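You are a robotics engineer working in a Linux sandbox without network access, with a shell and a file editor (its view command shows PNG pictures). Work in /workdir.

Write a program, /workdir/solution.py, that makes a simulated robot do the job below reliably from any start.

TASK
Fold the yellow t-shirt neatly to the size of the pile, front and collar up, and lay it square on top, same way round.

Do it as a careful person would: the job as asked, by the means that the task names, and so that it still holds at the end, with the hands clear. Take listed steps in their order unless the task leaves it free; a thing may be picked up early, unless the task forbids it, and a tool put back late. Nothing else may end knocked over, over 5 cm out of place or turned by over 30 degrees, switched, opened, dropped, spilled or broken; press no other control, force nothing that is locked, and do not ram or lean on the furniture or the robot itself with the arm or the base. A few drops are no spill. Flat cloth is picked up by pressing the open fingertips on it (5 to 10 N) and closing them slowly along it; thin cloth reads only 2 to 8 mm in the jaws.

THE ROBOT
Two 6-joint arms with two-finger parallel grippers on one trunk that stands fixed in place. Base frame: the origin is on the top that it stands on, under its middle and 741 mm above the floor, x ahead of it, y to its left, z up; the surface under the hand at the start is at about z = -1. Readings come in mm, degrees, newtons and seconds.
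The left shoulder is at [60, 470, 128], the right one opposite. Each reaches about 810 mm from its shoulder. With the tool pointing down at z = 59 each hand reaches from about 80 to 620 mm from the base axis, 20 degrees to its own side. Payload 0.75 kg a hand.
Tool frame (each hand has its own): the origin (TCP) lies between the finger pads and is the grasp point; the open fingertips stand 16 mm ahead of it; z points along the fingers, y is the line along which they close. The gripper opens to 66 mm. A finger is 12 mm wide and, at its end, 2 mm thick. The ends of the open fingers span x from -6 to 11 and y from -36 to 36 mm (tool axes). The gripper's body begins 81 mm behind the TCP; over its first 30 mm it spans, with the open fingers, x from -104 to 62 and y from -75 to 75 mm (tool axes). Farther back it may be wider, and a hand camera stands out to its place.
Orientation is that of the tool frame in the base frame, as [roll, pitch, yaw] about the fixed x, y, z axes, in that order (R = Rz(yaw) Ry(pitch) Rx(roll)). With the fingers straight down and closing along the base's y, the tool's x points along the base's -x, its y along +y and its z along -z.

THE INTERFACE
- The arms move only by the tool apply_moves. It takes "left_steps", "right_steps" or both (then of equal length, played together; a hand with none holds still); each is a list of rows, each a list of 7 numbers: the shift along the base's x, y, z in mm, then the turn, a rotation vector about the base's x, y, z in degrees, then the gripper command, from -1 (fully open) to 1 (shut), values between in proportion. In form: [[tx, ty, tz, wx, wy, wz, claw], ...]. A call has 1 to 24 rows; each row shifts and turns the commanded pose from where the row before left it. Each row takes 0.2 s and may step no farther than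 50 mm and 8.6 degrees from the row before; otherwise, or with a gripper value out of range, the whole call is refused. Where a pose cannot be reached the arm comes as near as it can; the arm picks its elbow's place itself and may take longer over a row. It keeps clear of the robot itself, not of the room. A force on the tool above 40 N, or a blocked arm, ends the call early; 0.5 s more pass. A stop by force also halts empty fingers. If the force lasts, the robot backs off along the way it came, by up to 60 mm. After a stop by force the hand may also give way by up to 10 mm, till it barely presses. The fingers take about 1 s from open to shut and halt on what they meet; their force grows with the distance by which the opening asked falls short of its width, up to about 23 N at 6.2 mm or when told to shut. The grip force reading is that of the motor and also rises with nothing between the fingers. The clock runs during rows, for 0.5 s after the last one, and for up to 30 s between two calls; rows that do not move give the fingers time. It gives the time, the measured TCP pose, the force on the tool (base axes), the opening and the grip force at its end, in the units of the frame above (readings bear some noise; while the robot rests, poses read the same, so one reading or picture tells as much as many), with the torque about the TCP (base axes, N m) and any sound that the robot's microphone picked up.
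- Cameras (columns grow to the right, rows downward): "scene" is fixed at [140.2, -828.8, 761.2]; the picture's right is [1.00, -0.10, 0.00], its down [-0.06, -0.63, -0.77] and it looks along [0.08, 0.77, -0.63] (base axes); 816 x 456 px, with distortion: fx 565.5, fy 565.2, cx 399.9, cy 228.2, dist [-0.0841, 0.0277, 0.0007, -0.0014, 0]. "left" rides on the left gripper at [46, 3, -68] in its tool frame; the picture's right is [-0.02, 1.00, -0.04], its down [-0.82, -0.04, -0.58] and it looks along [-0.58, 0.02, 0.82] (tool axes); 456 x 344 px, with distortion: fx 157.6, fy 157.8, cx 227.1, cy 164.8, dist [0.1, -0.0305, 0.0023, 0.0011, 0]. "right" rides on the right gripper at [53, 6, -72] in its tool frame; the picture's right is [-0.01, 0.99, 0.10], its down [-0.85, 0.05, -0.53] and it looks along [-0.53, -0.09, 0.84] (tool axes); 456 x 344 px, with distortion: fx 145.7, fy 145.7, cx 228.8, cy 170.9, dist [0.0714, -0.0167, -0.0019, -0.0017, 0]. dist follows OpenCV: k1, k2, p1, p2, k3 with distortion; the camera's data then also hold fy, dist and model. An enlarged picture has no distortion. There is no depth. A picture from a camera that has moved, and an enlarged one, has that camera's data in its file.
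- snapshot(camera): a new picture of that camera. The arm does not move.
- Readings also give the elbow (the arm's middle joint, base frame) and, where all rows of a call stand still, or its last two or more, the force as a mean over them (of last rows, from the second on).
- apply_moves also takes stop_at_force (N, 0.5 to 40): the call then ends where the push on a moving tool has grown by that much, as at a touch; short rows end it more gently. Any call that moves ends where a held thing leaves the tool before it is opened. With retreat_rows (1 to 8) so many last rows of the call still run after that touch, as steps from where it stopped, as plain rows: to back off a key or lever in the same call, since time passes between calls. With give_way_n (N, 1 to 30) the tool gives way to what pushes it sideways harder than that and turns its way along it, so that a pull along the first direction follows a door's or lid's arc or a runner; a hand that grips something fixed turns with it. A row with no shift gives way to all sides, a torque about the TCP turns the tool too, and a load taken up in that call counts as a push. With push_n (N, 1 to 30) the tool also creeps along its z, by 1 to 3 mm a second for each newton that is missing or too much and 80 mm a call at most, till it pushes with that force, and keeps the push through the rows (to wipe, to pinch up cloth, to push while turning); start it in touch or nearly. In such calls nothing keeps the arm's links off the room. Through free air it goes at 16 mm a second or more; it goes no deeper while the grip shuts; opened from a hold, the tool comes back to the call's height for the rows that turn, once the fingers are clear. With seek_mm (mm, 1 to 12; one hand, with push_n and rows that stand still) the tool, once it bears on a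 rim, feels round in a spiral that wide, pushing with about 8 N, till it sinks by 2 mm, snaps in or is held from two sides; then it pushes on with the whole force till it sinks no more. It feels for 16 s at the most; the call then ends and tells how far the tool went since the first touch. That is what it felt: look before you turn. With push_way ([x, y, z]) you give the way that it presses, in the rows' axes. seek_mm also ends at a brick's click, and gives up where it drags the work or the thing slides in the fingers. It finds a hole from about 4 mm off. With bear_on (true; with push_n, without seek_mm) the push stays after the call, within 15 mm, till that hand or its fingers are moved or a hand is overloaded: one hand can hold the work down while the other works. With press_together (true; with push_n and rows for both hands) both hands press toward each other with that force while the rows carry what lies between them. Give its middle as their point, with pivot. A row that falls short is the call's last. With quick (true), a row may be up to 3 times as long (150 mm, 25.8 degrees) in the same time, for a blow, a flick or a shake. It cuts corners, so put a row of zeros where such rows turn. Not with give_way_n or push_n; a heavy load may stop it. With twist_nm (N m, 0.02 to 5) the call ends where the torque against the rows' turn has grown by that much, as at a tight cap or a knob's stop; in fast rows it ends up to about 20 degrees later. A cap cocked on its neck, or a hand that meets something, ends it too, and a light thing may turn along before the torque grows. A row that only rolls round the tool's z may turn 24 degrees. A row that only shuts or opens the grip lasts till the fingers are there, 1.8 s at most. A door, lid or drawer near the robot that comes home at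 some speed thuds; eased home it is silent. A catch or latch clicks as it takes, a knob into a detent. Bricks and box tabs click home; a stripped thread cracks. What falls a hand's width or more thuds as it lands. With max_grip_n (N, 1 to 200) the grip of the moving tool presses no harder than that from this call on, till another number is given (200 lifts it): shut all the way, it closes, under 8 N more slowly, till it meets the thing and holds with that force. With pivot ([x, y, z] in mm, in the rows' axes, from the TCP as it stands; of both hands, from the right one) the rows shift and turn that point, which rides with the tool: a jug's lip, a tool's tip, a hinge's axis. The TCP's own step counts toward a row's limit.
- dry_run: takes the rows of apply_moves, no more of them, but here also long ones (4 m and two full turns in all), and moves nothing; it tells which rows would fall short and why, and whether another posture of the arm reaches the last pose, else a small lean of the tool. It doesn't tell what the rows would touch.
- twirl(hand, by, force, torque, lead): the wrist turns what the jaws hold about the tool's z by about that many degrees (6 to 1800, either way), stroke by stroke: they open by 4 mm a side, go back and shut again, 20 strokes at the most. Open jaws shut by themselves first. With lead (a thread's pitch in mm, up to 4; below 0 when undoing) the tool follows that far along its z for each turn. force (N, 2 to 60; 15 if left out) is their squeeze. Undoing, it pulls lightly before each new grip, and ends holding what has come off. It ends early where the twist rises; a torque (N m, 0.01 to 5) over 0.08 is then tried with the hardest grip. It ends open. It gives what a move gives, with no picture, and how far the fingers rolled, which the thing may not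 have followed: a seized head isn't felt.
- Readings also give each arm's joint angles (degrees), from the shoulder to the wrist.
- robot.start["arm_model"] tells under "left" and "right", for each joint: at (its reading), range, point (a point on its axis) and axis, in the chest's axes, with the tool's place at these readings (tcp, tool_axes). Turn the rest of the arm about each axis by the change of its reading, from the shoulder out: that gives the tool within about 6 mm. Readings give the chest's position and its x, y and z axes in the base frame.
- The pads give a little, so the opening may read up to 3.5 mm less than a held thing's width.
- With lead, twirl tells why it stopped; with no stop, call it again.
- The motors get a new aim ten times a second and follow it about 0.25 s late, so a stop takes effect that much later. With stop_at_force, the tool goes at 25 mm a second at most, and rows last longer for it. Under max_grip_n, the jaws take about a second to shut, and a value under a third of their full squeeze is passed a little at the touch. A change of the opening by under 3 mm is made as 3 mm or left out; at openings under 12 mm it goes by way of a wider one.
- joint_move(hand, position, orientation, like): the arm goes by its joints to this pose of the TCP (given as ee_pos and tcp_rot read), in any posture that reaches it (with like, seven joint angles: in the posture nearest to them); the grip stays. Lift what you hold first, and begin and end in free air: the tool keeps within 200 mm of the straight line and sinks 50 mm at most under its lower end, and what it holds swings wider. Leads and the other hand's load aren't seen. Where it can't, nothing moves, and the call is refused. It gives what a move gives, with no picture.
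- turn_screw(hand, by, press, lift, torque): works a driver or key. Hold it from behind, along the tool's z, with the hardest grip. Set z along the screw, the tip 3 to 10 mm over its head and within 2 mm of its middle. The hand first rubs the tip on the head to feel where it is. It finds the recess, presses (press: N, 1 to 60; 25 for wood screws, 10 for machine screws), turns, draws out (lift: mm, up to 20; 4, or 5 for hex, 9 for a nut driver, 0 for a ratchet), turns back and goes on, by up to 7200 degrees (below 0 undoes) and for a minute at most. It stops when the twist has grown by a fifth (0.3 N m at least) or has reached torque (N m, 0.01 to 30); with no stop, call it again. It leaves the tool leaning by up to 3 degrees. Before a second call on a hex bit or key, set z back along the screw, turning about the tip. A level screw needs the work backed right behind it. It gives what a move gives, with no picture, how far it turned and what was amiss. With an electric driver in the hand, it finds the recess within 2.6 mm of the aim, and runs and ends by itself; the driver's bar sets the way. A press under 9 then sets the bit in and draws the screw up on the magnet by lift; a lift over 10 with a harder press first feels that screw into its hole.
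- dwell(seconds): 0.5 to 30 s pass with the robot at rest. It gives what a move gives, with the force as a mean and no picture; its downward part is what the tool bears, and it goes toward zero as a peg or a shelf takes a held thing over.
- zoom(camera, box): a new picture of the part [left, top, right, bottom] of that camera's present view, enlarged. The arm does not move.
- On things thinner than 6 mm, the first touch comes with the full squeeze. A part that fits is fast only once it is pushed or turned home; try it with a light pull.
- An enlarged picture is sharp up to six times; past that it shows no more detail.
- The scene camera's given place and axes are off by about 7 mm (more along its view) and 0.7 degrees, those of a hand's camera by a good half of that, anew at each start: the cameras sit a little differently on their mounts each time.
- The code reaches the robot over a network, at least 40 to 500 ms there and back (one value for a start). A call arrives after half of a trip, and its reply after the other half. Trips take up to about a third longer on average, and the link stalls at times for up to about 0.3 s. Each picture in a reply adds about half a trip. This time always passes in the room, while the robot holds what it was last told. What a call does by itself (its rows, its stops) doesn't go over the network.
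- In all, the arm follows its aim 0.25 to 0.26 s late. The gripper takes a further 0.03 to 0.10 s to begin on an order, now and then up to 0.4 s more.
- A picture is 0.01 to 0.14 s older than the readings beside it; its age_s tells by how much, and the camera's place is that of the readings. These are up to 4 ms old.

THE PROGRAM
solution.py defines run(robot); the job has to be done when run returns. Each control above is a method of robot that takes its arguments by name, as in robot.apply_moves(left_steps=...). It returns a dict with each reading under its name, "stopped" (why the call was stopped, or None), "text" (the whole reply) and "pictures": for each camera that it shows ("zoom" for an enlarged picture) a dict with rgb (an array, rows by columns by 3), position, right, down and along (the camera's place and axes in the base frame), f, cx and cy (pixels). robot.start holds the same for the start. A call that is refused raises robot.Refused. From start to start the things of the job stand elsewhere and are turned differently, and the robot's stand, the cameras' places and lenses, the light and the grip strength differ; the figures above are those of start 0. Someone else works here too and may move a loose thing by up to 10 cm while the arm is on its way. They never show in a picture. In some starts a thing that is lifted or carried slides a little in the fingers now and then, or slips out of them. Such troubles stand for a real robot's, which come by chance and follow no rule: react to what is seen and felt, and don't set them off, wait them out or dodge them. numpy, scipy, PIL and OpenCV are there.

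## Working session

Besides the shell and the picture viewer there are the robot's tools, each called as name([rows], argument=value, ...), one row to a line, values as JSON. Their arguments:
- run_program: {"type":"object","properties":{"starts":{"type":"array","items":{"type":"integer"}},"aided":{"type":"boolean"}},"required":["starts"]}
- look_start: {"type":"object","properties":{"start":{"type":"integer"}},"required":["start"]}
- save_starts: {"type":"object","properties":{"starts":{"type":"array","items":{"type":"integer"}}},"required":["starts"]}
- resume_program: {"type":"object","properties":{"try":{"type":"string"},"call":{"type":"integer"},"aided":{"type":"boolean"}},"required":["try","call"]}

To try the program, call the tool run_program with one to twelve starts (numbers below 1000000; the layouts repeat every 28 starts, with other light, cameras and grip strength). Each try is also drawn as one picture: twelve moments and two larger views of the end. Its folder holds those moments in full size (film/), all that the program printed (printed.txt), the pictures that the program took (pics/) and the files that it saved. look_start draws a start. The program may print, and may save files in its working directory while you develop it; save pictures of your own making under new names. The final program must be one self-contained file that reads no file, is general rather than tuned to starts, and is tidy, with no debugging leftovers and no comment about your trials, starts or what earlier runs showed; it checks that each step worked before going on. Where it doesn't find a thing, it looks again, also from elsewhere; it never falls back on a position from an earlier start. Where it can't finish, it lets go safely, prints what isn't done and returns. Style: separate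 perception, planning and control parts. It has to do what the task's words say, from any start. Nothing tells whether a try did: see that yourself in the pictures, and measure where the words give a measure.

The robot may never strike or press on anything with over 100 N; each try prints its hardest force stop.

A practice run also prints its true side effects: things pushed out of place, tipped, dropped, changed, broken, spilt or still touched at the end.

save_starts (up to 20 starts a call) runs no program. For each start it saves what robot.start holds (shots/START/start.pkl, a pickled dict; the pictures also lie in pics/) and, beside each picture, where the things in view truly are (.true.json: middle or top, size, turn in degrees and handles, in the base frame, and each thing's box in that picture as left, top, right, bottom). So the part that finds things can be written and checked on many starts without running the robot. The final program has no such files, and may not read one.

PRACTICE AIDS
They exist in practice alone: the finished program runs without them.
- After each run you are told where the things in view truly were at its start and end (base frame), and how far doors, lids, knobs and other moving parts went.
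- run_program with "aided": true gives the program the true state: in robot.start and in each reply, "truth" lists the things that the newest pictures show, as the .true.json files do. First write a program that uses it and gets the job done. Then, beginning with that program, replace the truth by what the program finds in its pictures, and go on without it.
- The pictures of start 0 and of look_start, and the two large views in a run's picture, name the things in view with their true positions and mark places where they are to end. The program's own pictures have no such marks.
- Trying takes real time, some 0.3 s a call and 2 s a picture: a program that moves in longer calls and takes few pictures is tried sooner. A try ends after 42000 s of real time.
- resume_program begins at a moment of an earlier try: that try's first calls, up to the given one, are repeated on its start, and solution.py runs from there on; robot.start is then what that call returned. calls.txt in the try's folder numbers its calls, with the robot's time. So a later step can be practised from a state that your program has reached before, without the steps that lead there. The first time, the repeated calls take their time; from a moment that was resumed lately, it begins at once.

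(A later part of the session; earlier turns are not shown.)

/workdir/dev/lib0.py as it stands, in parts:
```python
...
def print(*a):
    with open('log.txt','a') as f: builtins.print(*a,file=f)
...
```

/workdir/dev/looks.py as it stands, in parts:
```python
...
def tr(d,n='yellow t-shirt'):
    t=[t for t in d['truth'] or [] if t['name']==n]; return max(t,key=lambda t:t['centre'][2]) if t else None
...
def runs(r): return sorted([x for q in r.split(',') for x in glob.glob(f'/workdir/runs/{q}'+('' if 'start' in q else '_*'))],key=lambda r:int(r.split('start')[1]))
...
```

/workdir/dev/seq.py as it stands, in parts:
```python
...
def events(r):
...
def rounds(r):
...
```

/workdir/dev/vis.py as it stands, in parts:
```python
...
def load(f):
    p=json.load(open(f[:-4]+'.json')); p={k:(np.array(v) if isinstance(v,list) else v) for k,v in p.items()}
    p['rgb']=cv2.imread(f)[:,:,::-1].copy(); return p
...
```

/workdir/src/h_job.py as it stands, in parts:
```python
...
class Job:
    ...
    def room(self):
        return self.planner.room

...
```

```bash
cd /workdir/dev; cat seq.py fin2.py sumr.sh ed.py env.py t_fold.py t_plan.py lifts.py; python seq.py 022 0 245; ls ../ ; ls -d ../*/ | head -20
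```

```text
# events of a run with the look that preceded each
from looks import *
def events(r):
    out=[]; f=p=None
    for l in open(r+'/log.txt'):
        w=l.split()
        if l.startswith('SAVED') and w[2]=='look': f=r+'/%03d_look.pkl'%int(w[1]); out.append(['look',f])
        elif l.startswith('SAVED') and w[2]=='pile': p=r+'/%03d_pile.pkl'%int(w[1])
        elif l.startswith('CHECK'): out.append([w[1]+':'+w[2],p if 'square' in l else f])
        elif l.startswith(('LIFT','DID')): out.append([w[1],f])
    return out
def rounds(r):
    E=events(r)
    for i,(e,f) in enumerate(E):
        if e=='lies_flat:True':
            fs=[f]
            for e2,f2 in E[i+1:]:
                if e2=='look': fs.append(f2)
                if e2 in('tips','stack','fetch') or len(fs)==4: break
            yield fs
if __name__=='__main__':
    ims=[]; n=int(sys.argv[2])
    for r in runs(sys.argv[1]):
        for fs in (list(rounds(r))[:1] if n==0 else list(rounds(r))[n:]):
            ims+=[draw(f,x=(40,580),y=(-130,390)) for f in fs]+[np.zeros((270,260,3),np.uint8)]*(4-len(fs))
    mont(ims,'/workdir/pics/m.png',8,int(sys.argv[3]))
from seq import *
from fin import final
if __name__=='__main__':
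    ims=[]
    for r in runs(sys.argv[1]):
        E=events(r); prev=None
        for e,f in E:
            if e=='stack': prev=f
            if e.startswith('lies_square') and prev:
                if len(sys.argv)>4: ims.append(draw(prev,x=(30,400),y=(-70,300)))
                ims.append(final(f)); prev=None
                d=pickle.load(open(f,'rb')); j=jobof(d); p=j.room.pile; m,pr=pile_top(d['views'],j.room,p.top+10); l=p.frame.local(MAP[m]); t=tr(d,'folded yellow t-shirt')
                print(r[-7:],e[12:],'pile',p.size.round(),'over',np.r_[l.max(0)-p.size/2,-l.min(0)-p.size/2].round(),'print',p.frame.local(pr).round(),*(['true pile at',p.frame.local(np.array(t['centre'])).round(),round(wrap(t['yaw']+90-bearing(p.frame.along)),1),round(t['centre'][2]+10.5-p.top)] if t else []))
    mont(ims,'/workdir/pics/m.png',int(sys.argv[2]),int(sys.argv[3]))
for r in $(ls -d ../runs/$1_start* | sort -V); do echo "== $(basename $r): $(grep -E '^(LIFT|SETBACK|DID|CHECK.*(False|square))' $r/log.txt | sed -E 's/(LIFT|DID|CHECK) //; s/fold_//; s/SETBACK .{2}/!/; s/a move ended early: (stopped in row)?//; s/; the commanded.*//; s/ False/-NO/; s/lies_square True/OK/' | tr '\n' ' ')"; done
def sub(f,a,b):
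    f='/workdir/'+f; s=open(f).read(); assert s.count(a)==1,(f,a,s.count(a)); open(f,'w').write(s.replace(a,b))
def between(f,a,b,new):
    f='/workdir/'+f; s=open(f).read(); i=s.index(a); j=s.index(b,i) if b else len(s); open(f,'w').write(s[:i]+new+s[j:])
import glob,sys
sys.path.insert(0,'/workdir/dev')
from mont import mont
exec(compile(''.join(open(f).read() for f in sorted(glob.glob('/workdir/src/[a-h]_*.py'))+['/workdir/dev/hook.py']),'/workdir/solution.py','exec'))
from looks import *
d=pickle.load(open('/workdir/runs/018_start1/196_look.pkl','rb')); j=jobof(d); s=find_shirt(d['views'],j.room)
for sh in ((0,0),(-20,70),(-50,60),(-50,20)):
    strip=fit_block(s.mask,0,heading(180)); places=np.array([s.edge_at(strip.frame,1,side,-1) for side in(-54,54)])+sh
    h=folding_hold(places,strip.frame.world([(195,-54),(195,54)])+sh,BOTH,16,32)
    try: g=choose_hold(j.planner,[h])[1]; print(g.ravel().round(),j.planner.track(g,h.route(g),BOTH)[-1].ravel().round())
    except Setback: why(j.planner,[h])
d=pickle.load(open('/workdir/runs/018_start1/213_look.pkl','rb')); j=jobof(d); sh=find_shirt(d['views'],j.room); parcel=Block(Frame(np.array([245.,72]),heading(180)),np.array([225.,184]),20)
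for s in range(28):
    T=[]
    for f in glob.glob(f'/workdir/shots/{s}/pics/*.true.json'): T+=json.load(open(f))['things']
    p=max([t for t in T if t['name'].startswith('folded')],key=lambda t:t['centre'][2])
    room=Room(wall=j.room.wall,things=np.zeros((0,2)),table=p['centre'][2]-50,pile=Block(Frame(np.array(p['centre'][:2]),heading(p['yaw']+90)),np.array([221.,187]),p['centre'][2]+5)); pl=Planner(room)
    h=stacking_hold(sh,parcel,room)
    try: g=choose_hold(pl,[h])[1]
    except Setback: print(s,'FAIL'); why(pl,[h]); continue
    q=pl.track(g,h.route(g),BOTH); e=raised(q[-1],70); e[:,:2]-=22*room.pile.frame.along; msg=''
    try: e=pl.track(q[-1],[raised(e,-70),e],BOTH)[-1]
    except Setback: msg='nowipe'; e=q[-1]
    try: pl.free_track(e,np.array([ASIDE[0],pose_over_pile(1,room.pile,j.calibration.mounts['right'][0],-90)]),BOTH)
    except Setback: msg+=' noleave'
    print(s,pl.faults(q).max().round(),g[:,3:].ravel().round(),(q[-1]-h.route(g)[-1])[:,3:].ravel().round(),msg)
from looks import *
for r in runs(sys.argv[1]):
    last=None; out=[]
    for l in open(r+'/log.txt'):
        if l.startswith('SAVED') and 'look' in l: f=r+'/%03d_look.pkl'%int(l.split()[1])
        if l.startswith('RECOVER'): last=None
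        if l.startswith('LIFT'):
            d=pickle.load(open(f,'rb')); j=jobof(d); j.last=last; old=j.place; j.place=choose_place(j.room); s=find_shirt(d['views'],j.room); fu=s.printed or last=='sleeves'; last,pair=j.next_corners(s)
            H=list(spreading_holds(s,last,pair,fu,j.place,j.room))
            try: h,g=choose_hold(j.planner,H); out+=[last,h.route.start.round(),round(h.cost)]
            except Setback: out+=[last,'FAIL']; why(j.planner,H)
    print(r[-7:],old.origin,j.place.origin,bearing(-j.place.along).round(),*out)
from seq import *
def show(f,e):
    d=pickle.load(open(f,'rb')); j=jobof(d); s=find_shirt(d['views'],j.room)
    def ex(im,d,room):
        if s and e!='fetch':
            for c in j.next_corners(s)[1]: cv2.circle(im,tuple(to_cells(c.place).round().astype(int)),8,(0,255,0),2)
    im=draw(f,ex,x=(0,620),y=(-190,430)); cv2.putText(im,e,(200,14),0,0.55,(255,255,255),1); return im
if __name__=='__main__':
    ims=[]; a,b=map(int,sys.argv[2].split(':'))
    for r in runs(sys.argv[1]): ims+=[show(f,e) for e,f in [x for x in events(r) if x[0] in('tips','ends','hem','sleeves','fetch','collar')][a:b]]
    mont(ims,'/workdir/pics/m.png',int(sys.argv[3]),int(sys.argv[4]))
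__pycache__
dev
pics
runs
shots
solution.py
src
src_019
start0
../__pycache__/
../dev/
../pics/
../runs/
../shots/
../src/
../src_019/
../start0/
```

View /workdir/pics/m.png

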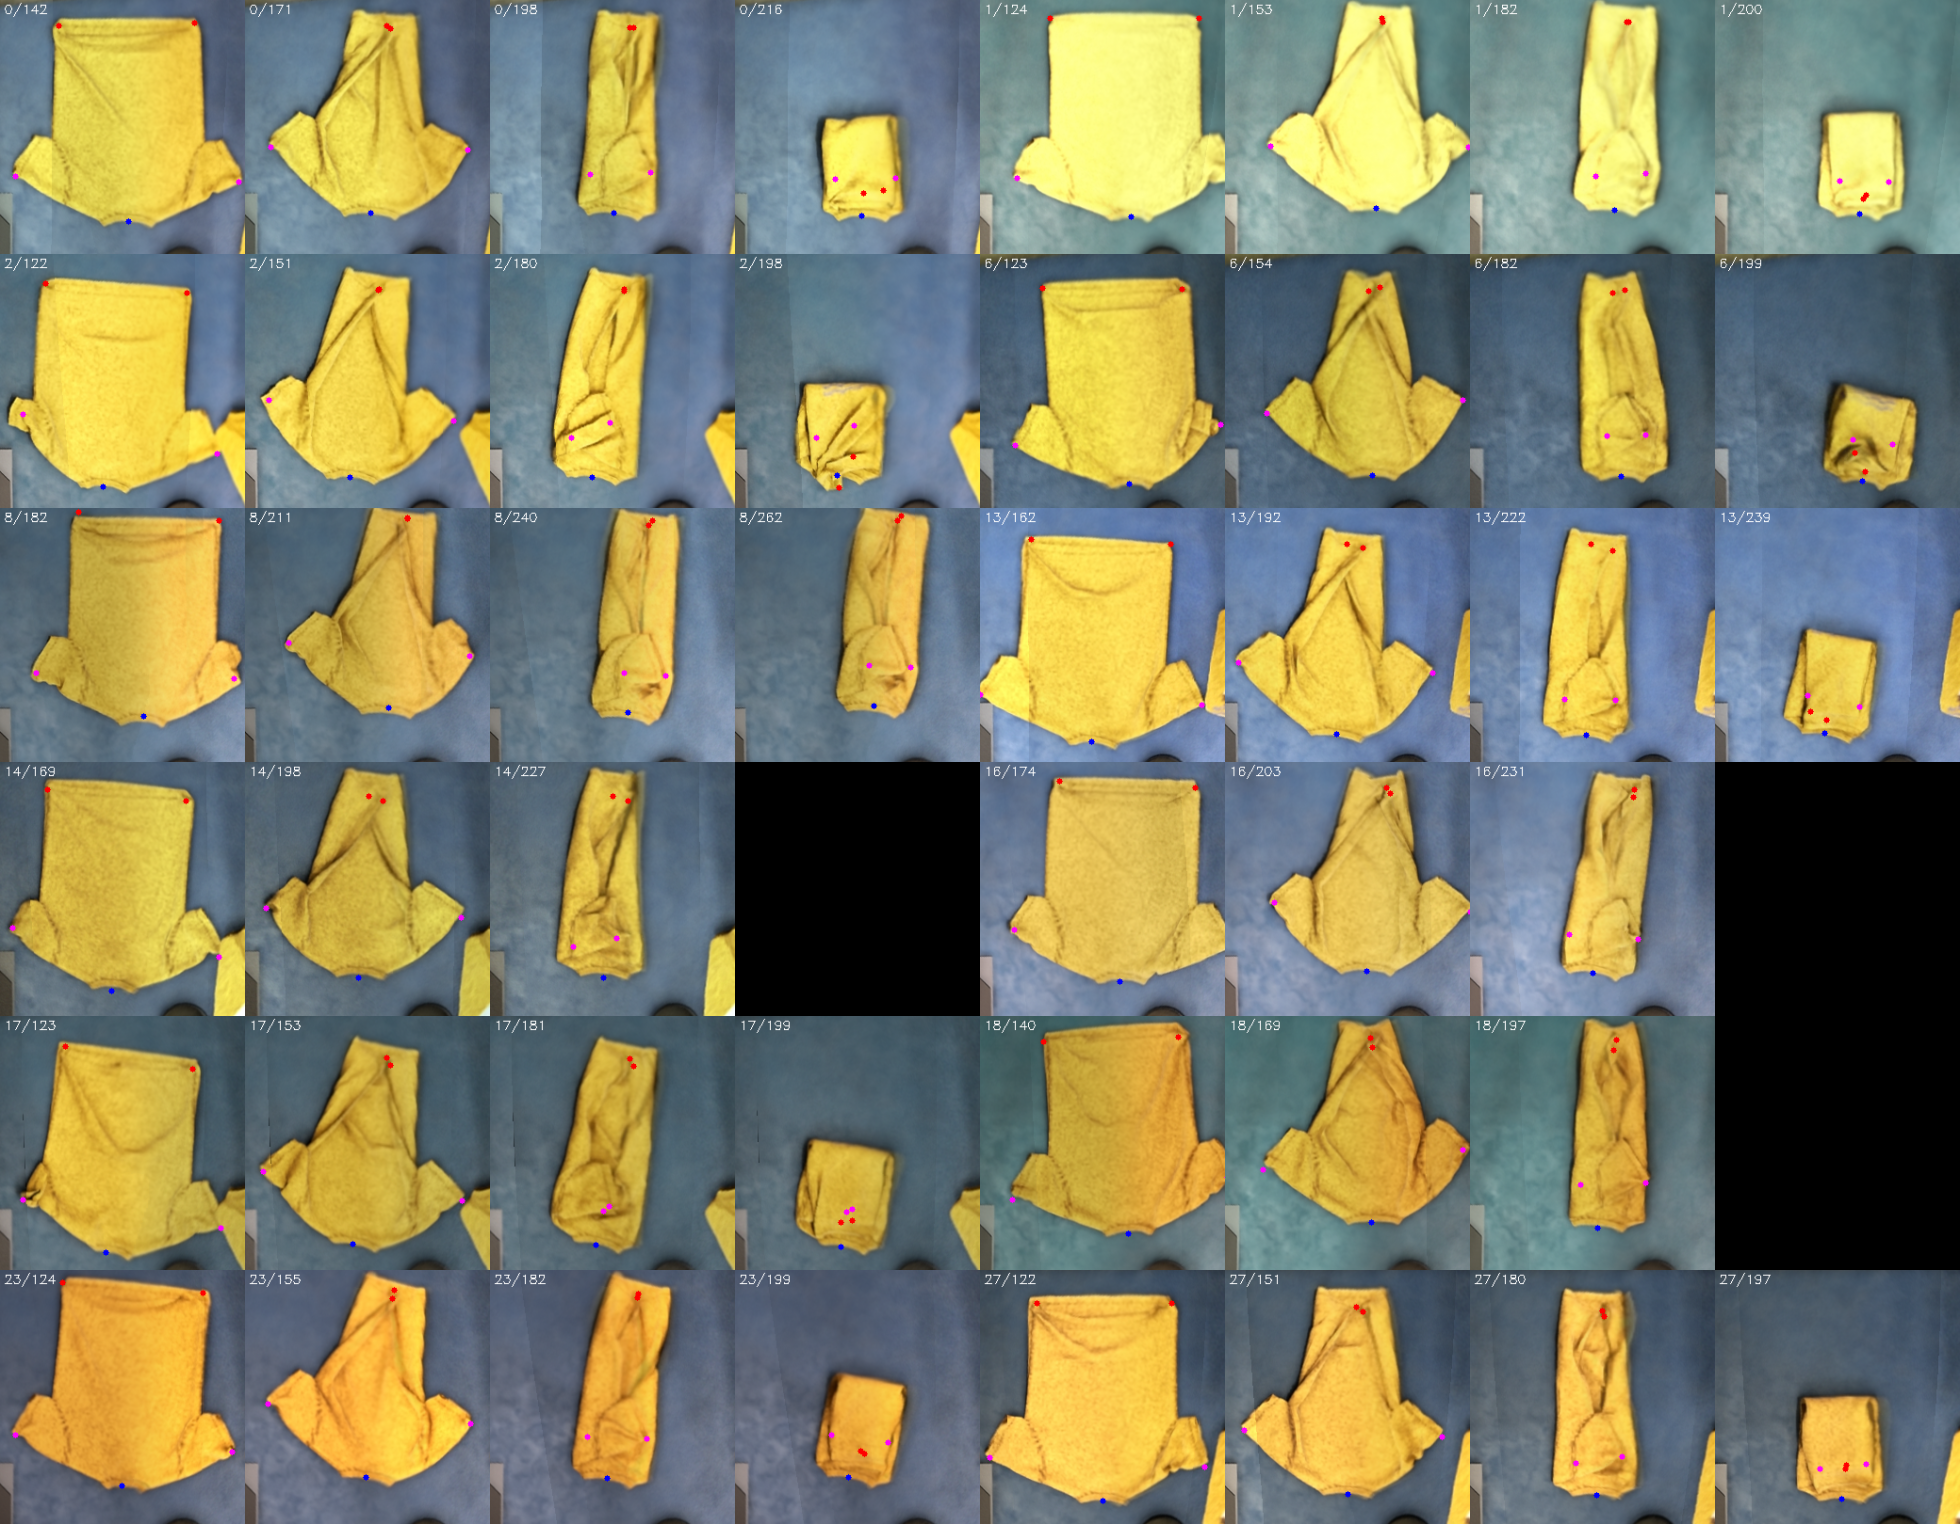

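```bash
cd /workdir/dev; cat looks.py fin.py flat.py
```

```text
from env import *
def fused(views,z):
    A=[v.from_above(z) for v in views]
    w=np.array([s*(1/(norm(MAP-v.place[:2])+150))**8 for (a,s),v in zip(A,views)])+1e-40
    return (sum(a*x[...,None] for (a,s),x in zip(A,w))/w.sum(0)[...,None]*np.any([s for a,s in A],0)[...,None]).astype(np.uint8)[:,:,::-1].copy()
def crop(im,x=(0,620),y=(-180,440),k=1):
    a=(to_cells([x[0],y[0]])*k).astype(int); b=(to_cells([x[1],y[1]])*k).astype(int)
    return im[max(a[1],0):b[1],max(a[0],0):b[0]][::-1,::-1].copy()
def mark(im,p,c,r=3): cv2.circle(im,tuple(to_cells(np.array(p[:2])).round().astype(int)),r,c,-1)
def line(im,ps,c,closed=False): cv2.polylines(im,[(to_cells(np.array(ps))*8).round().astype(np.int32)],closed,c,1,cv2.LINE_AA,3)
def tr(d,n='yellow t-shirt'):
    t=[t for t in d['truth'] or [] if t['name']==n]; return max(t,key=lambda t:t['centre'][2]) if t else None
def rect(b): return b.frame.world(b.size/2*np.array([[1,1],[1,-1],[-1,-1],[-1,1]]))
def draw(f,extra=None,**kw):
    d=pickle.load(open(f,'rb')); room=d['state']['planner'].room
    if 'pile' in os.path.basename(f):
        im=fused(d['views'],room.pile.top); line(im,rect(room.pile),(0,0,255),True); t=tr(d,'folded yellow t-shirt'); c=room.pile.frame.origin
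        if t: line(im,rect(Block(Frame(np.array(t['centre'][:2]),heading(t['yaw'])),np.array(t['size'][:2]),0)),(255,0,255),True)
        im=crop(im,c[0]+np.array([-200,200]),c[1]+np.array([-200,200]))
    else:
        im=fused(d['views'],room.table+3); t=tr(d)
        if t:
            for p in t['own_corners'][:2]: mark(im,p,(0,0,255))
            for p in t['own_corners'][2:]: mark(im,p,(255,0,255))
            mark(im,t['neck'],(255,0,0))
        if extra: extra(im,d,room)
        im=crop(im,**kw)
    cv2.putText(im,f.split('start')[1].split('_')[0],(4,14),0,0.45,(255,255,255),1); return im
def runs(r): return sorted([x for q in r.split(',') for x in glob.glob(f'/workdir/runs/{q}'+('' if 'start' in q else '_*'))],key=lambda r:int(r.split('start')[1]))
if __name__=='__main__':
    ks=None if sys.argv[2]=='all' else [int(k) for k in sys.argv[2].split(',')]; ims=[]
    for r in runs(sys.argv[1]):
        fs=sorted(glob.glob(r+'/*_look.pkl')+(glob.glob(r+'/*_pile.pkl') if ks is None else []))
        ims+=[draw(f) for f in fs] if ks is None else [draw(fs[k]) if -len(fs)<=k<len(fs) else np.zeros((310,310,3),np.uint8) for k in ks]
    mont(ims,'/workdir/pics/m.png',int(sys.argv[3]),int(sys.argv[4]))
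def jobof(d):
    j=Job.__new__(Job); j.__dict__.update(d['state']); return j
def fname(pl,i):
    per=['reach','near','shoulder','pitch+','pitch-','swivel','roll','wound']+['mast%d'%k for k in range(16)]+['table%d'%k for k in range(4,16)]+[n+str(k) for n in ['wall','pile']+['thing']*(len(pl.room.things)>0) for k in range(16)]
    return (['L'+x for x in per]+['R'+x for x in per]+['arms%d'%k for k in range(16)])[i]
def why(pl,holds):
    for h in holds:
        safe=pl.is_safe; pl.is_safe=lambda p:True; P=h.pinches(pl); pl.is_safe=safe; print(' hold',h.places.ravel().round(),round(h.cost))
        for c,g in P:
            f=pl.faults(g); s='   %d %s pinch %d %s'%(c,g[:,3:].ravel().round(),f.max(),fname(pl,f.argmax()))
            if f.max()<11:
                try: pl.track(g,h.route(g),h.moving); s+=' OK'
                except Setback as e:
                    t=e.__traceback__.tb_next.tb_frame.f_locals['track']; F=pl.faults(t); i=F.max(1).argmax(); s+=' | track %d/%d %d %s %s'%(i,len(t),F.max(),fname(pl,F[i].argmax()),t[i].ravel().round())
            print(s)
from looks import *
def final(f):
    d=pickle.load(open(f,'rb')); room=d['state']['planner'].room; t=tr(d,'folded yellow t-shirt')
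    if not d['views']: return np.zeros((200,200,3),np.uint8)
    B=Block(Frame(np.array(t['centre'][:2]),heading(t['yaw']+90)),np.array([229.,189]),0) if t else Block(room.pile.frame,np.array([229.,189]),0)
    g=B.frame.world(np.stack(np.mgrid[165:-165:-1,165:-165:-1],-1)); im=0
    for v in d['views'][:2]:
        l=(np.dstack([g,np.full(g.shape[:2],room.pile.top+15)])-v.place)@v.axes; px=(v.centre+v.focal*v.distort(l[...,:2]/l[...,2:])).astype(np.float32)
        im=im+cv2.remap(v.rgb,px,None,cv2.INTER_CUBIC)/2.
    im=im.astype(np.uint8)[:,:,::-1].copy()
    for m,c in ((0,(255,0,255)),(25,(0,0,255))): cv2.rectangle(im,(165-94-m,165-114-m),(165+94+m,165+114+m),c,1)
    s=tr(d)
    if s:
        for p,c in zip(s['own_corners']+[s['neck']],[(0,0,255)]*2+[(255,0,255)]*2+[(255,0,0)]): cv2.circle(im,tuple((165-B.frame.local(np.array(p))[::-1]).astype(int)),3,c,-1)
    cv2.putText(im,f.split('start')[1].split('_')[0],(4,14),0,0.5,(255,255,255),1); return im
if __name__=='__main__':
    ims=[]
    for r in runs(sys.argv[1]):
        ps=sorted(glob.glob(r+'/*pile.pkl')); fs=sorted(glob.glob(r+'/*look.pkl'))
        if not fs or not ps or ps[-1]<fs[-1]: continue
        ims+=[draw(f,x=(30,400),y=(-70,300)) for f in fs[len(fs)-int(sys.argv[2]):]]+[final(ps[-1])]
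    mont(ims,'/workdir/pics/m.png',int(sys.argv[3]),int(sys.argv[4]))
# all looks that followed a hem lay
from looks import *
def flats(spec):
    for r in runs(spec):
        last=None
        for l in open(r+'/log.txt'):
            if l.startswith('LIFT'): last=l.split()[1]
            if l.startswith('SAVED') and 'look' in l:
                if last=='hem': yield r+'/%03d_look.pkl'%int(l.split()[1])
                last=None
if __name__=='__main__':
    ims=[]
    for f in flats(sys.argv[1]):
        d=pickle.load(open(f,'rb')); j=jobof(d); s=find_shirt(d['views'],j.room)
        if s.printed: continue
        F,L=s.axis(j.place.along); t=tr(d)
        def ex(im,d,room): line(im,F.world([(0,0),(L,0)]),(0,0,255))
        ims.append(draw(f,ex,x=(40,580),y=(-140,400)))
        print(f.split('runs/')[1][:-9],j.place.origin,'L %d'%L,'neck',t and F.local(np.array(t['neck'])).round(),'top',[int(F.local(s.edge_at(F,1,v,1))[0]) for v in(-130,-92,92,130)],'w',[int(F.local(s.edge_at(F,0,u,k))[1]) for u in (40,200) for k in(-1,1)],'span',F.local(s.edge)[:,1].min().round(),F.local(s.edge)[:,1].max().round(),int(s.area/1e3))
    mont(ims,'/workdir/pics/m.png',int(sys.argv[2]),int(sys.argv[3]))
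```

```bash
cd /workdir/dev; python fin2.py 022 8 240 p; cat resume.txt; for s in 0 1 2 13 17 23 27; do grep PEEK ../runs/022_start$s/log.txt | head -3; done; python - <<'E'
from seq import *
for r in runs('022'):
    for e,f in events(r):
        if e.startswith('lies_square'):
            d=pickle.load(open(f,'rb')); print(r[-7:],tr(d)); break
E
```

```text
_start0 True pile [218. 186.] over [18. 16. 11. 15.] print [-50.   5.] true pile at [3. 0.] -1.0 6
_start1 False pile [220. 186.] over [20. 19. 13. 11.] print [-51.  39.] true pile at [ 2. -1.] -1.2 5
_start2 True pile [219. 186.] over [ 5.  1. 20.  8.] print [-73.  -4.] true pile at [-6.  1.] -1.2 5
_start8 True pile [221. 185.] over [13.  1.  9. -1.] print [-61.  15.] true pile at [ 0. -9.] -1.6 5
start13 True pile [216. 184.] over [19.  6. 17.  7.] print [-62.  17.] true pile at [-0. -1.] -0.7 6
start17 False pile [220. 187.] over [28. 13. 16. 13.] print [-53.  -9.] true pile at [-6.  1.] -1.7 7
start18 False pile [223. 189.] over [25.  8.  6.  5.] print [-43.  13.] true pile at [1. 4.] 1.5 4
start23 True pile [221. 186.] over [19. 19. 15.  8.] print [-56.  24.] true pile at [ 3. -1.] -0.3 5
start27 True pile [220. 187.] over [20. 16. 14. 16.] print [-50.  13.] true pile at [-8. -3.] -1.7 6
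/workdir/runs/017_start1/133_look.pkl
PEEK level neck [146.  -25.2] 58.0 hem [119.8  57.1 114.8 -54.9] hands [130.4  51.9 123.4 -53.1] [267.7 277.5]
PEEK trim neck [118.2 -16.1] 62.0 hem [ 58.9  81.   38.2 -42.8] hands [-83.4  57.1 -81.6 -56.9] [96.8 99.7]
PEEK smooth_off neck [118.5 -17.1] 63.0 hem [ 59.9  81.3  39.1 -42.6] hands [-95.5  53.2 -94.6 -56.1] [166.9 166. ]
PEEK level neck [161.5   9.7] 63.0 hem [ 90.5  24.  105.  -30.5] hands [119.3  66.7 119.5 -50.6] [275.8 276.8]
PEEK trim neck [123.9  17. ] 52.0 hem [ 45.4  34.2  48.6 -45.3] hands [-89.7  61.6 -84.9 -61.8] [87.7 88.8]
PEEK smooth_off neck [124.1  16. ] 51.0 hem [ 46.4  34.3  48.6 -45.3] hands [-117.4   57.7 -107.2  -64.1] [142.9 152. ]
PEEK level neck [140.2  -3.7] 65.0 hem [115.4  -1.1 120.6 -51.8] hands [127.1  62.  131.5 -62.2] [268.7 273.1]
PEEK trim neck [96.5  0.1] 61.0 hem [ 78.2  16.2  40.9 -59.2] hands [-82.8  63.8 -83.6 -64.3] [81.6 85.6]
PEEK smooth_off neck [97.4 -0.2] 60.0 hem [ 78.6  17.2  42.7 -60. ] hands [-111.7   66.7 -109.9  -65.9] [132.7 150. ]
PEEK level neck [140.1 -19.8] 49.0 hem [115.2  18.  112.3 -28.5] hands [124.1  55.9 122.5 -54.6] [258.4 268.7]
PEEK trim neck [118.5   1.3] 58.0 hem [ 28.7  32.3  36.2 -25.4] hands [-81.7  59.  -79.5 -59.6] [93.5 95.7]
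PEEK smooth_off neck [118.5   1.3] 58.0 hem [ 29.9  31.5  37.2 -25.2] hands [-90.   58.2 -91.4 -64.9] [160.3 157.3]
PEEK level neck [134.2 -14.1] 54.0 hem [106.3  59.3  91.5 -29. ] hands [125.4  64.5 127.8 -64.7] [273.3 278.8]
PEEK trim neck [118.8  -0. ] 61.0 hem [ 31.3  83.2  11.5 -33.8] hands [-82.2  68.6 -83.2 -68.8] [ 95.1 100.5]
PEEK smooth_off neck [119.7  -0.5] 60.0 hem [ 32.2  82.8  12.4 -34.2] hands [-100.3   69.2  -97.9  -70.3] [153.  164.3]
PEEK level neck [140.8   6.3] 47.0 hem [100.8  11.3 110.6 -27.3] hands [126.8  48.8 125.4 -48.8] [268.9 276.7]
PEEK trim neck [124.6  23.8] 57.0 hem [ 37.1  24.4  34.  -28.4] hands [-83.2  56.8 -83.5 -56. ] [85.3 88.9]
PEEK smooth_off neck [121.   29.9] 59.0 hem [ 37.6  26.4  34.2 -27.5] hands [-118.    60.5 -105.3  -59.3] [150.5 156.3]
PEEK level neck [143.4   8.8] 55.0 hem [108.6  46.2  98.1 -46.2] hands [130.3  62.8 125.5 -59.7] [275.6 275.2]
PEEK trim neck [113.2  11.4] 52.0 hem [ 38.4  58.5  25.3 -64.1] hands [-86.8  65.6 -83.4 -64.3] [80.2 84.7]
PEEK smooth_off neck [113.2  11.4] 51.0 hem [ 38.4  58.5  26.5 -64.9] hands [-111.1   63.9 -105.6  -63.5] [150.  150.3]
_start0 {'name': 'yellow t-shirt', 'centre': [86.0, -230.0, 75.0], 'corners': [[173.0, -354.0, 58.0], [221.0, -182.0, 69.0], [20.0, -125.0, 85.0], [-23.0, -287.0, 89.0]], 'top_z': 105.0, 'own_corners': [[173.0, -163.0, 72.0], [125.0, -279.0, 70.0], [151.0, -194.0, 77.0], [124.0, -307.0, 68.0]], 'lies_open': 0.3, 'neck': [208.0, -272.0, 63.0]}
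_start1 {'name': 'yellow t-shirt', 'centre': [239.0, -289.0, 70.0], 'corners': [[129.0, -347.0, 85.0], [339.0, -396.0, 66.0], [357.0, -201.0, 47.0], [153.0, -192.0, 73.0]], 'top_z': 94.0, 'own_corners': [[296.0, -268.0, 70.0], [286.0, -347.0, 62.0], [318.0, -262.0, 73.0], [299.0, -342.0, 60.0]], 'lies_open': 0.31, 'neck': [370.0, -298.0, 51.0]}
_start2 {'name': 'yellow t-shirt', 'centre': [141.0, -212.0, 71.0], 'corners': [[88.0, -323.0, 85.0], [278.0, -254.0, 56.0], [203.0, -89.0, 63.0], [27.0, -162.0, 69.0]], 'top_z': 93.0, 'own_corners': [[229.0, -153.0, 66.0], [225.0, -238.0, 65.0], [181.0, -138.0, 78.0], [159.0, -231.0, 76.0]], 'lies_open': 0.28, 'neck': [253.0, -162.0, 60.0]}
_start8 {'name': 'yellow t-shirt', 'centre': [283.0, -277.0, 77.0], 'corners': [[233.0, -387.0, 85.0], [423.0, -296.0, 71.0], [357.0, -157.0, 66.0], [172.0, -241.0, 81.0]], 'top_z': 102.0, 'own_corners': [[323.0, -235.0, 66.0], [351.0, -274.0, 67.0], [331.0, -242.0, 87.0], [353.0, -311.0, 79.0]], 'lies_open': 0.26, 'neck': [401.0, -231.0, 60.0]}
start13 {'name': 'yellow t-shirt', 'centre': [234.0, -203.0, 73.0], 'corners': [[323.0, -320.0, 64.0], [362.0, -129.0, 60.0], [156.0, -108.0, 82.0], [129.0, -251.0, 94.0]], 'top_z': 102.0, 'own_corners': [[285.0, -179.0, 72.0], [281.0, -236.0, 68.0], [315.0, -179.0, 66.0], [276.0, -265.0, 60.0]], 'lies_open': 0.29, 'neck': [366.0, -226.0, 58.0]}
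start17 {'name': 'yellow t-shirt', 'centre': [118.0, -211.0, 77.0], 'corners': [[73.0, -330.0, 90.0], [274.0, -228.0, 70.0], [178.0, -79.0, 78.0], [-6.0, -175.0, 90.0]], 'top_z': 108.0, 'own_corners': [[129.0, -113.0, 65.0], [162.0, -227.0, 78.0], [174.0, -191.0, 64.0], [162.0, -208.0, 64.0]], 'lies_open': 0.31, 'neck': [244.0, -150.0, 60.0]}
start18 {'name': 'yellow t-shirt', 'centre': [218.0, -267.0, 77.0], 'corners': [[157.0, -387.0, 72.0], [356.0, -312.0, 63.0], [288.0, -143.0, 63.0], [104.0, -225.0, 76.0]], 'top_z': 101.0, 'own_corners': [[262.0, -185.0, 63.0], [285.0, -297.0, 63.0], [250.0, -200.0, 89.0], [273.0, -314.0, 76.0]], 'lies_open': 0.3, 'neck': [337.0, -216.0, 54.0]}
start23 {'name': 'yellow t-shirt', 'centre': [130.0, -250.0, 74.0], 'corners': [[68.0, -366.0, 69.0], [270.0, -277.0, 75.0], [202.0, -122.0, 57.0], [11.0, -215.0, 71.0]], 'top_z': 96.0, 'own_corners': [[172.0, -218.0, 66.0], [182.0, -271.0, 69.0], [177.0, -175.0, 68.0], [203.0, -282.0, 63.0]], 'lies_open': 0.3, 'neck': [252.0, -194.0, 59.0]}
start27 {'name': 'yellow t-shirt', 'centre': [118.0, -203.0, 70.0], 'corners': [[208.0, -328.0, 53.0], [243.0, -125.0, 57.0], [37.0, -102.0, 82.0], [9.0, -260.0, 82.0]], 'top_z': 95.0, 'own_corners': [[185.0, -153.0, 61.0], [147.0, -271.0, 63.0], [210.0, -205.0, 59.0], [157.0, -253.0, 58.0]], 'lies_open': 0.32, 'neck': [248.0, -215.0, 51.0]}
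```

View /workdir/pics/m.png

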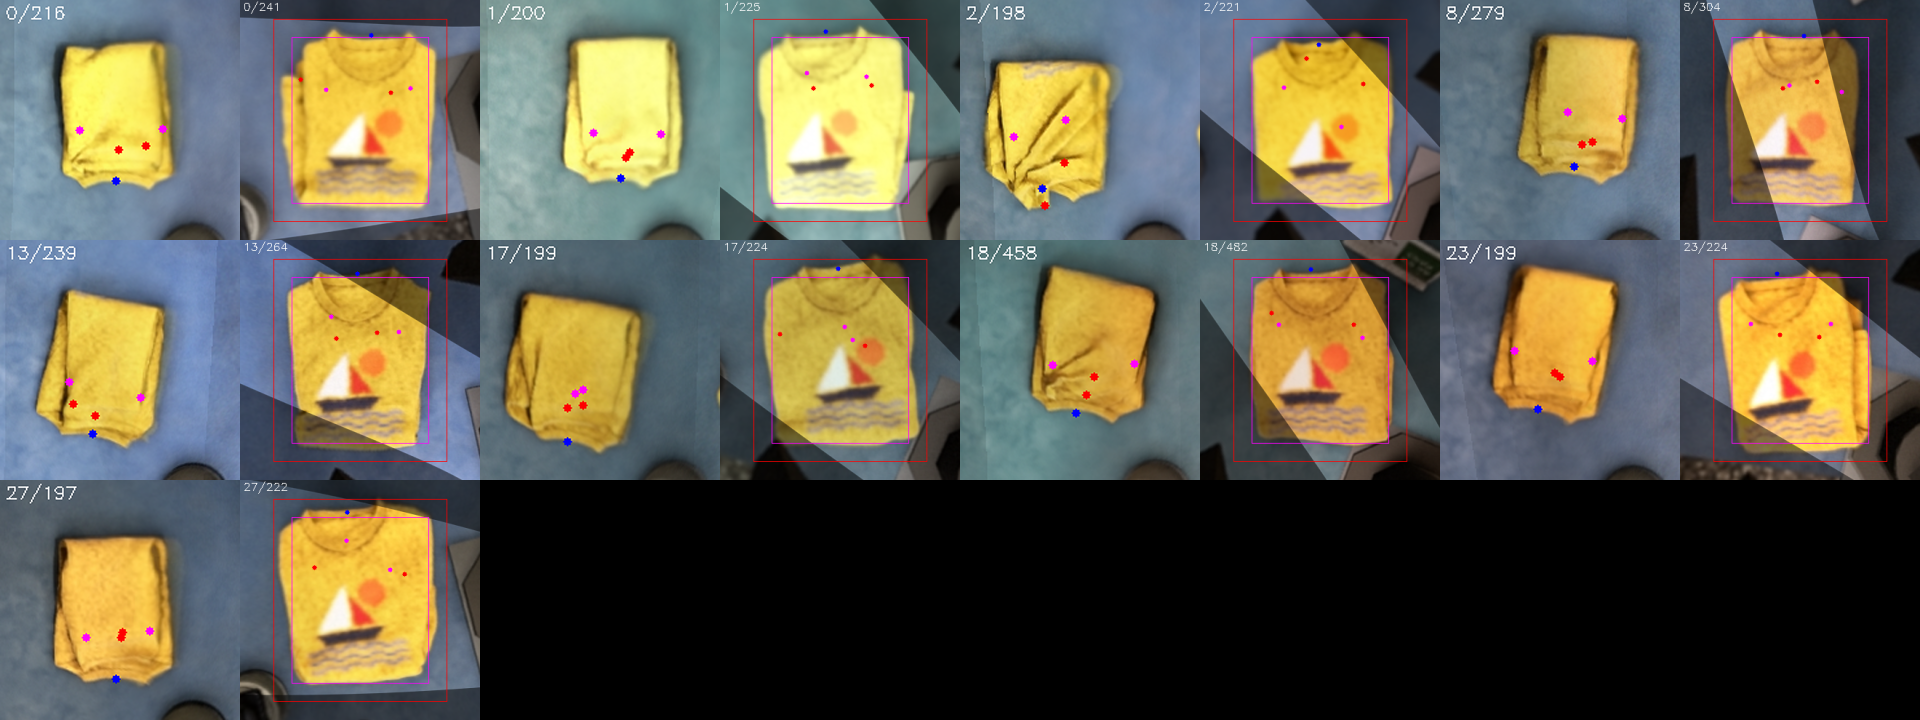

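```bash
cd /workdir/dev; python - <<'E'
from seq import *
for r in runs('022'):
    for fs in list(rounds(r))[:1]:
        o=[]
        for f in fs:
            d=pickle.load(open(f,'rb')); t=tr(d); tb=d['state']['planner'].room.table; o.append((round(t['centre'][2]-tb),round(t['top_z']-tb)))
    for e,f in events(r):
        if e.startswith('lies_square'):
            d=pickle.load(open(f,'rb')); t=tr(d); p=tr(d,'folded yellow t-shirt'); top=p['centre'][2]+p['size'][2]/2; o.append((t['centre'][2]-top,t['top_z']-top,top-tb)); break
    print(r[-7:],o)
print([ (t['name'],t.get('centre'),t.get('size')) for t in d['truth']])
E
ls ../runs/022_start27 | tr '\n' ' '; ls ../runs/022_start27/film
```

```text
_start0 [(3, 23), (7, 31), (9, 39), (15, 46), (13.5, 43.5, np.float64(62.26250079344533))]
_start1 [(3, 28), (6, 29), (8, 35), (12, 37), (13.5, 37.5, np.float64(61.436680996228176))]
_start2 [(2, 32), (5, 29), (6, 33), (12, 50), (15.5, 37.5, np.float64(60.72334068328371))]
_start6 [(3, 25), (6, 37), (8, 27), (16, 63)]
_start8 [(5, 24), (8, 29), (10, 39), (10, 38), (17.5, 42.5, np.float64(63.5821981812592))]
start13 [(3, 18), (6, 29), (7, 27), (13, 39), (15.5, 44.5, np.float64(61.95399798786565))]
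start14 [(0, 21), (3, 34), (5, 30)]
start16 [(2, 27), (6, 31), (8, 37)]
start17 [(5, 48), (6, 31), (8, 33), (13, 41), (15.5, 46.5, np.float64(61.60850534766837))]
start18 [(2, 18), (5, 31), (8, 43), (15.5, 39.5, np.float64(60.72811657647719))]
start23 [(5, 23), (7, 30), (10, 35), (16, 48), (14.5, 36.5, np.float64(63.20708961404296))]
start27 [(6, 33), (9, 34), (12, 39), (16, 46), (13.5, 38.5, np.float64(64.32088357039879))]
[('yellow t-shirt', [118.0, -203.0, 70.0], None), ('folded yellow t-shirt', [127.0, -203.0, 46.0], [189.0, 229.0, 21.0]), ('folded yellow t-shirt', [136.0, -213.0, 25.0], [189.0, 229.0, 21.0]), ('folded yellow t-shirt', [131.0, -205.0, 4.0], [189.0, 229.0, 21.0])]
048_survey.pkl 052_pile.pkl 064_look.pkl 067_hover_left.pk 068_hover_right.pk 082_look.pkl 085_hover_left.pk 086_hover_right.pk 103_look.pkl 106_hover_left.pk 107_hover_right.pk 122_look.pkl 126_hover_left.pk 138_hover_left.pk 151_look.pkl 155_hover_left.pk 167_hover_left.pk 180_look.pkl 183_hover_left.pk 184_hover_right.pk 197_look.pkl 201_pile.pkl 204_hover_left.pk 205_hover_right.pk 222_pile.pkl calls.txt film film.png log.txt pics printed.txt solution.py 00_0s.png
01_19s.png
02_35s.png
03_65s.png
04_87s.png
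05_103s.png
06_129s.png
07_153s.png
08_191s.png
09_240s.png
10_285s.png
11_310s.png
```

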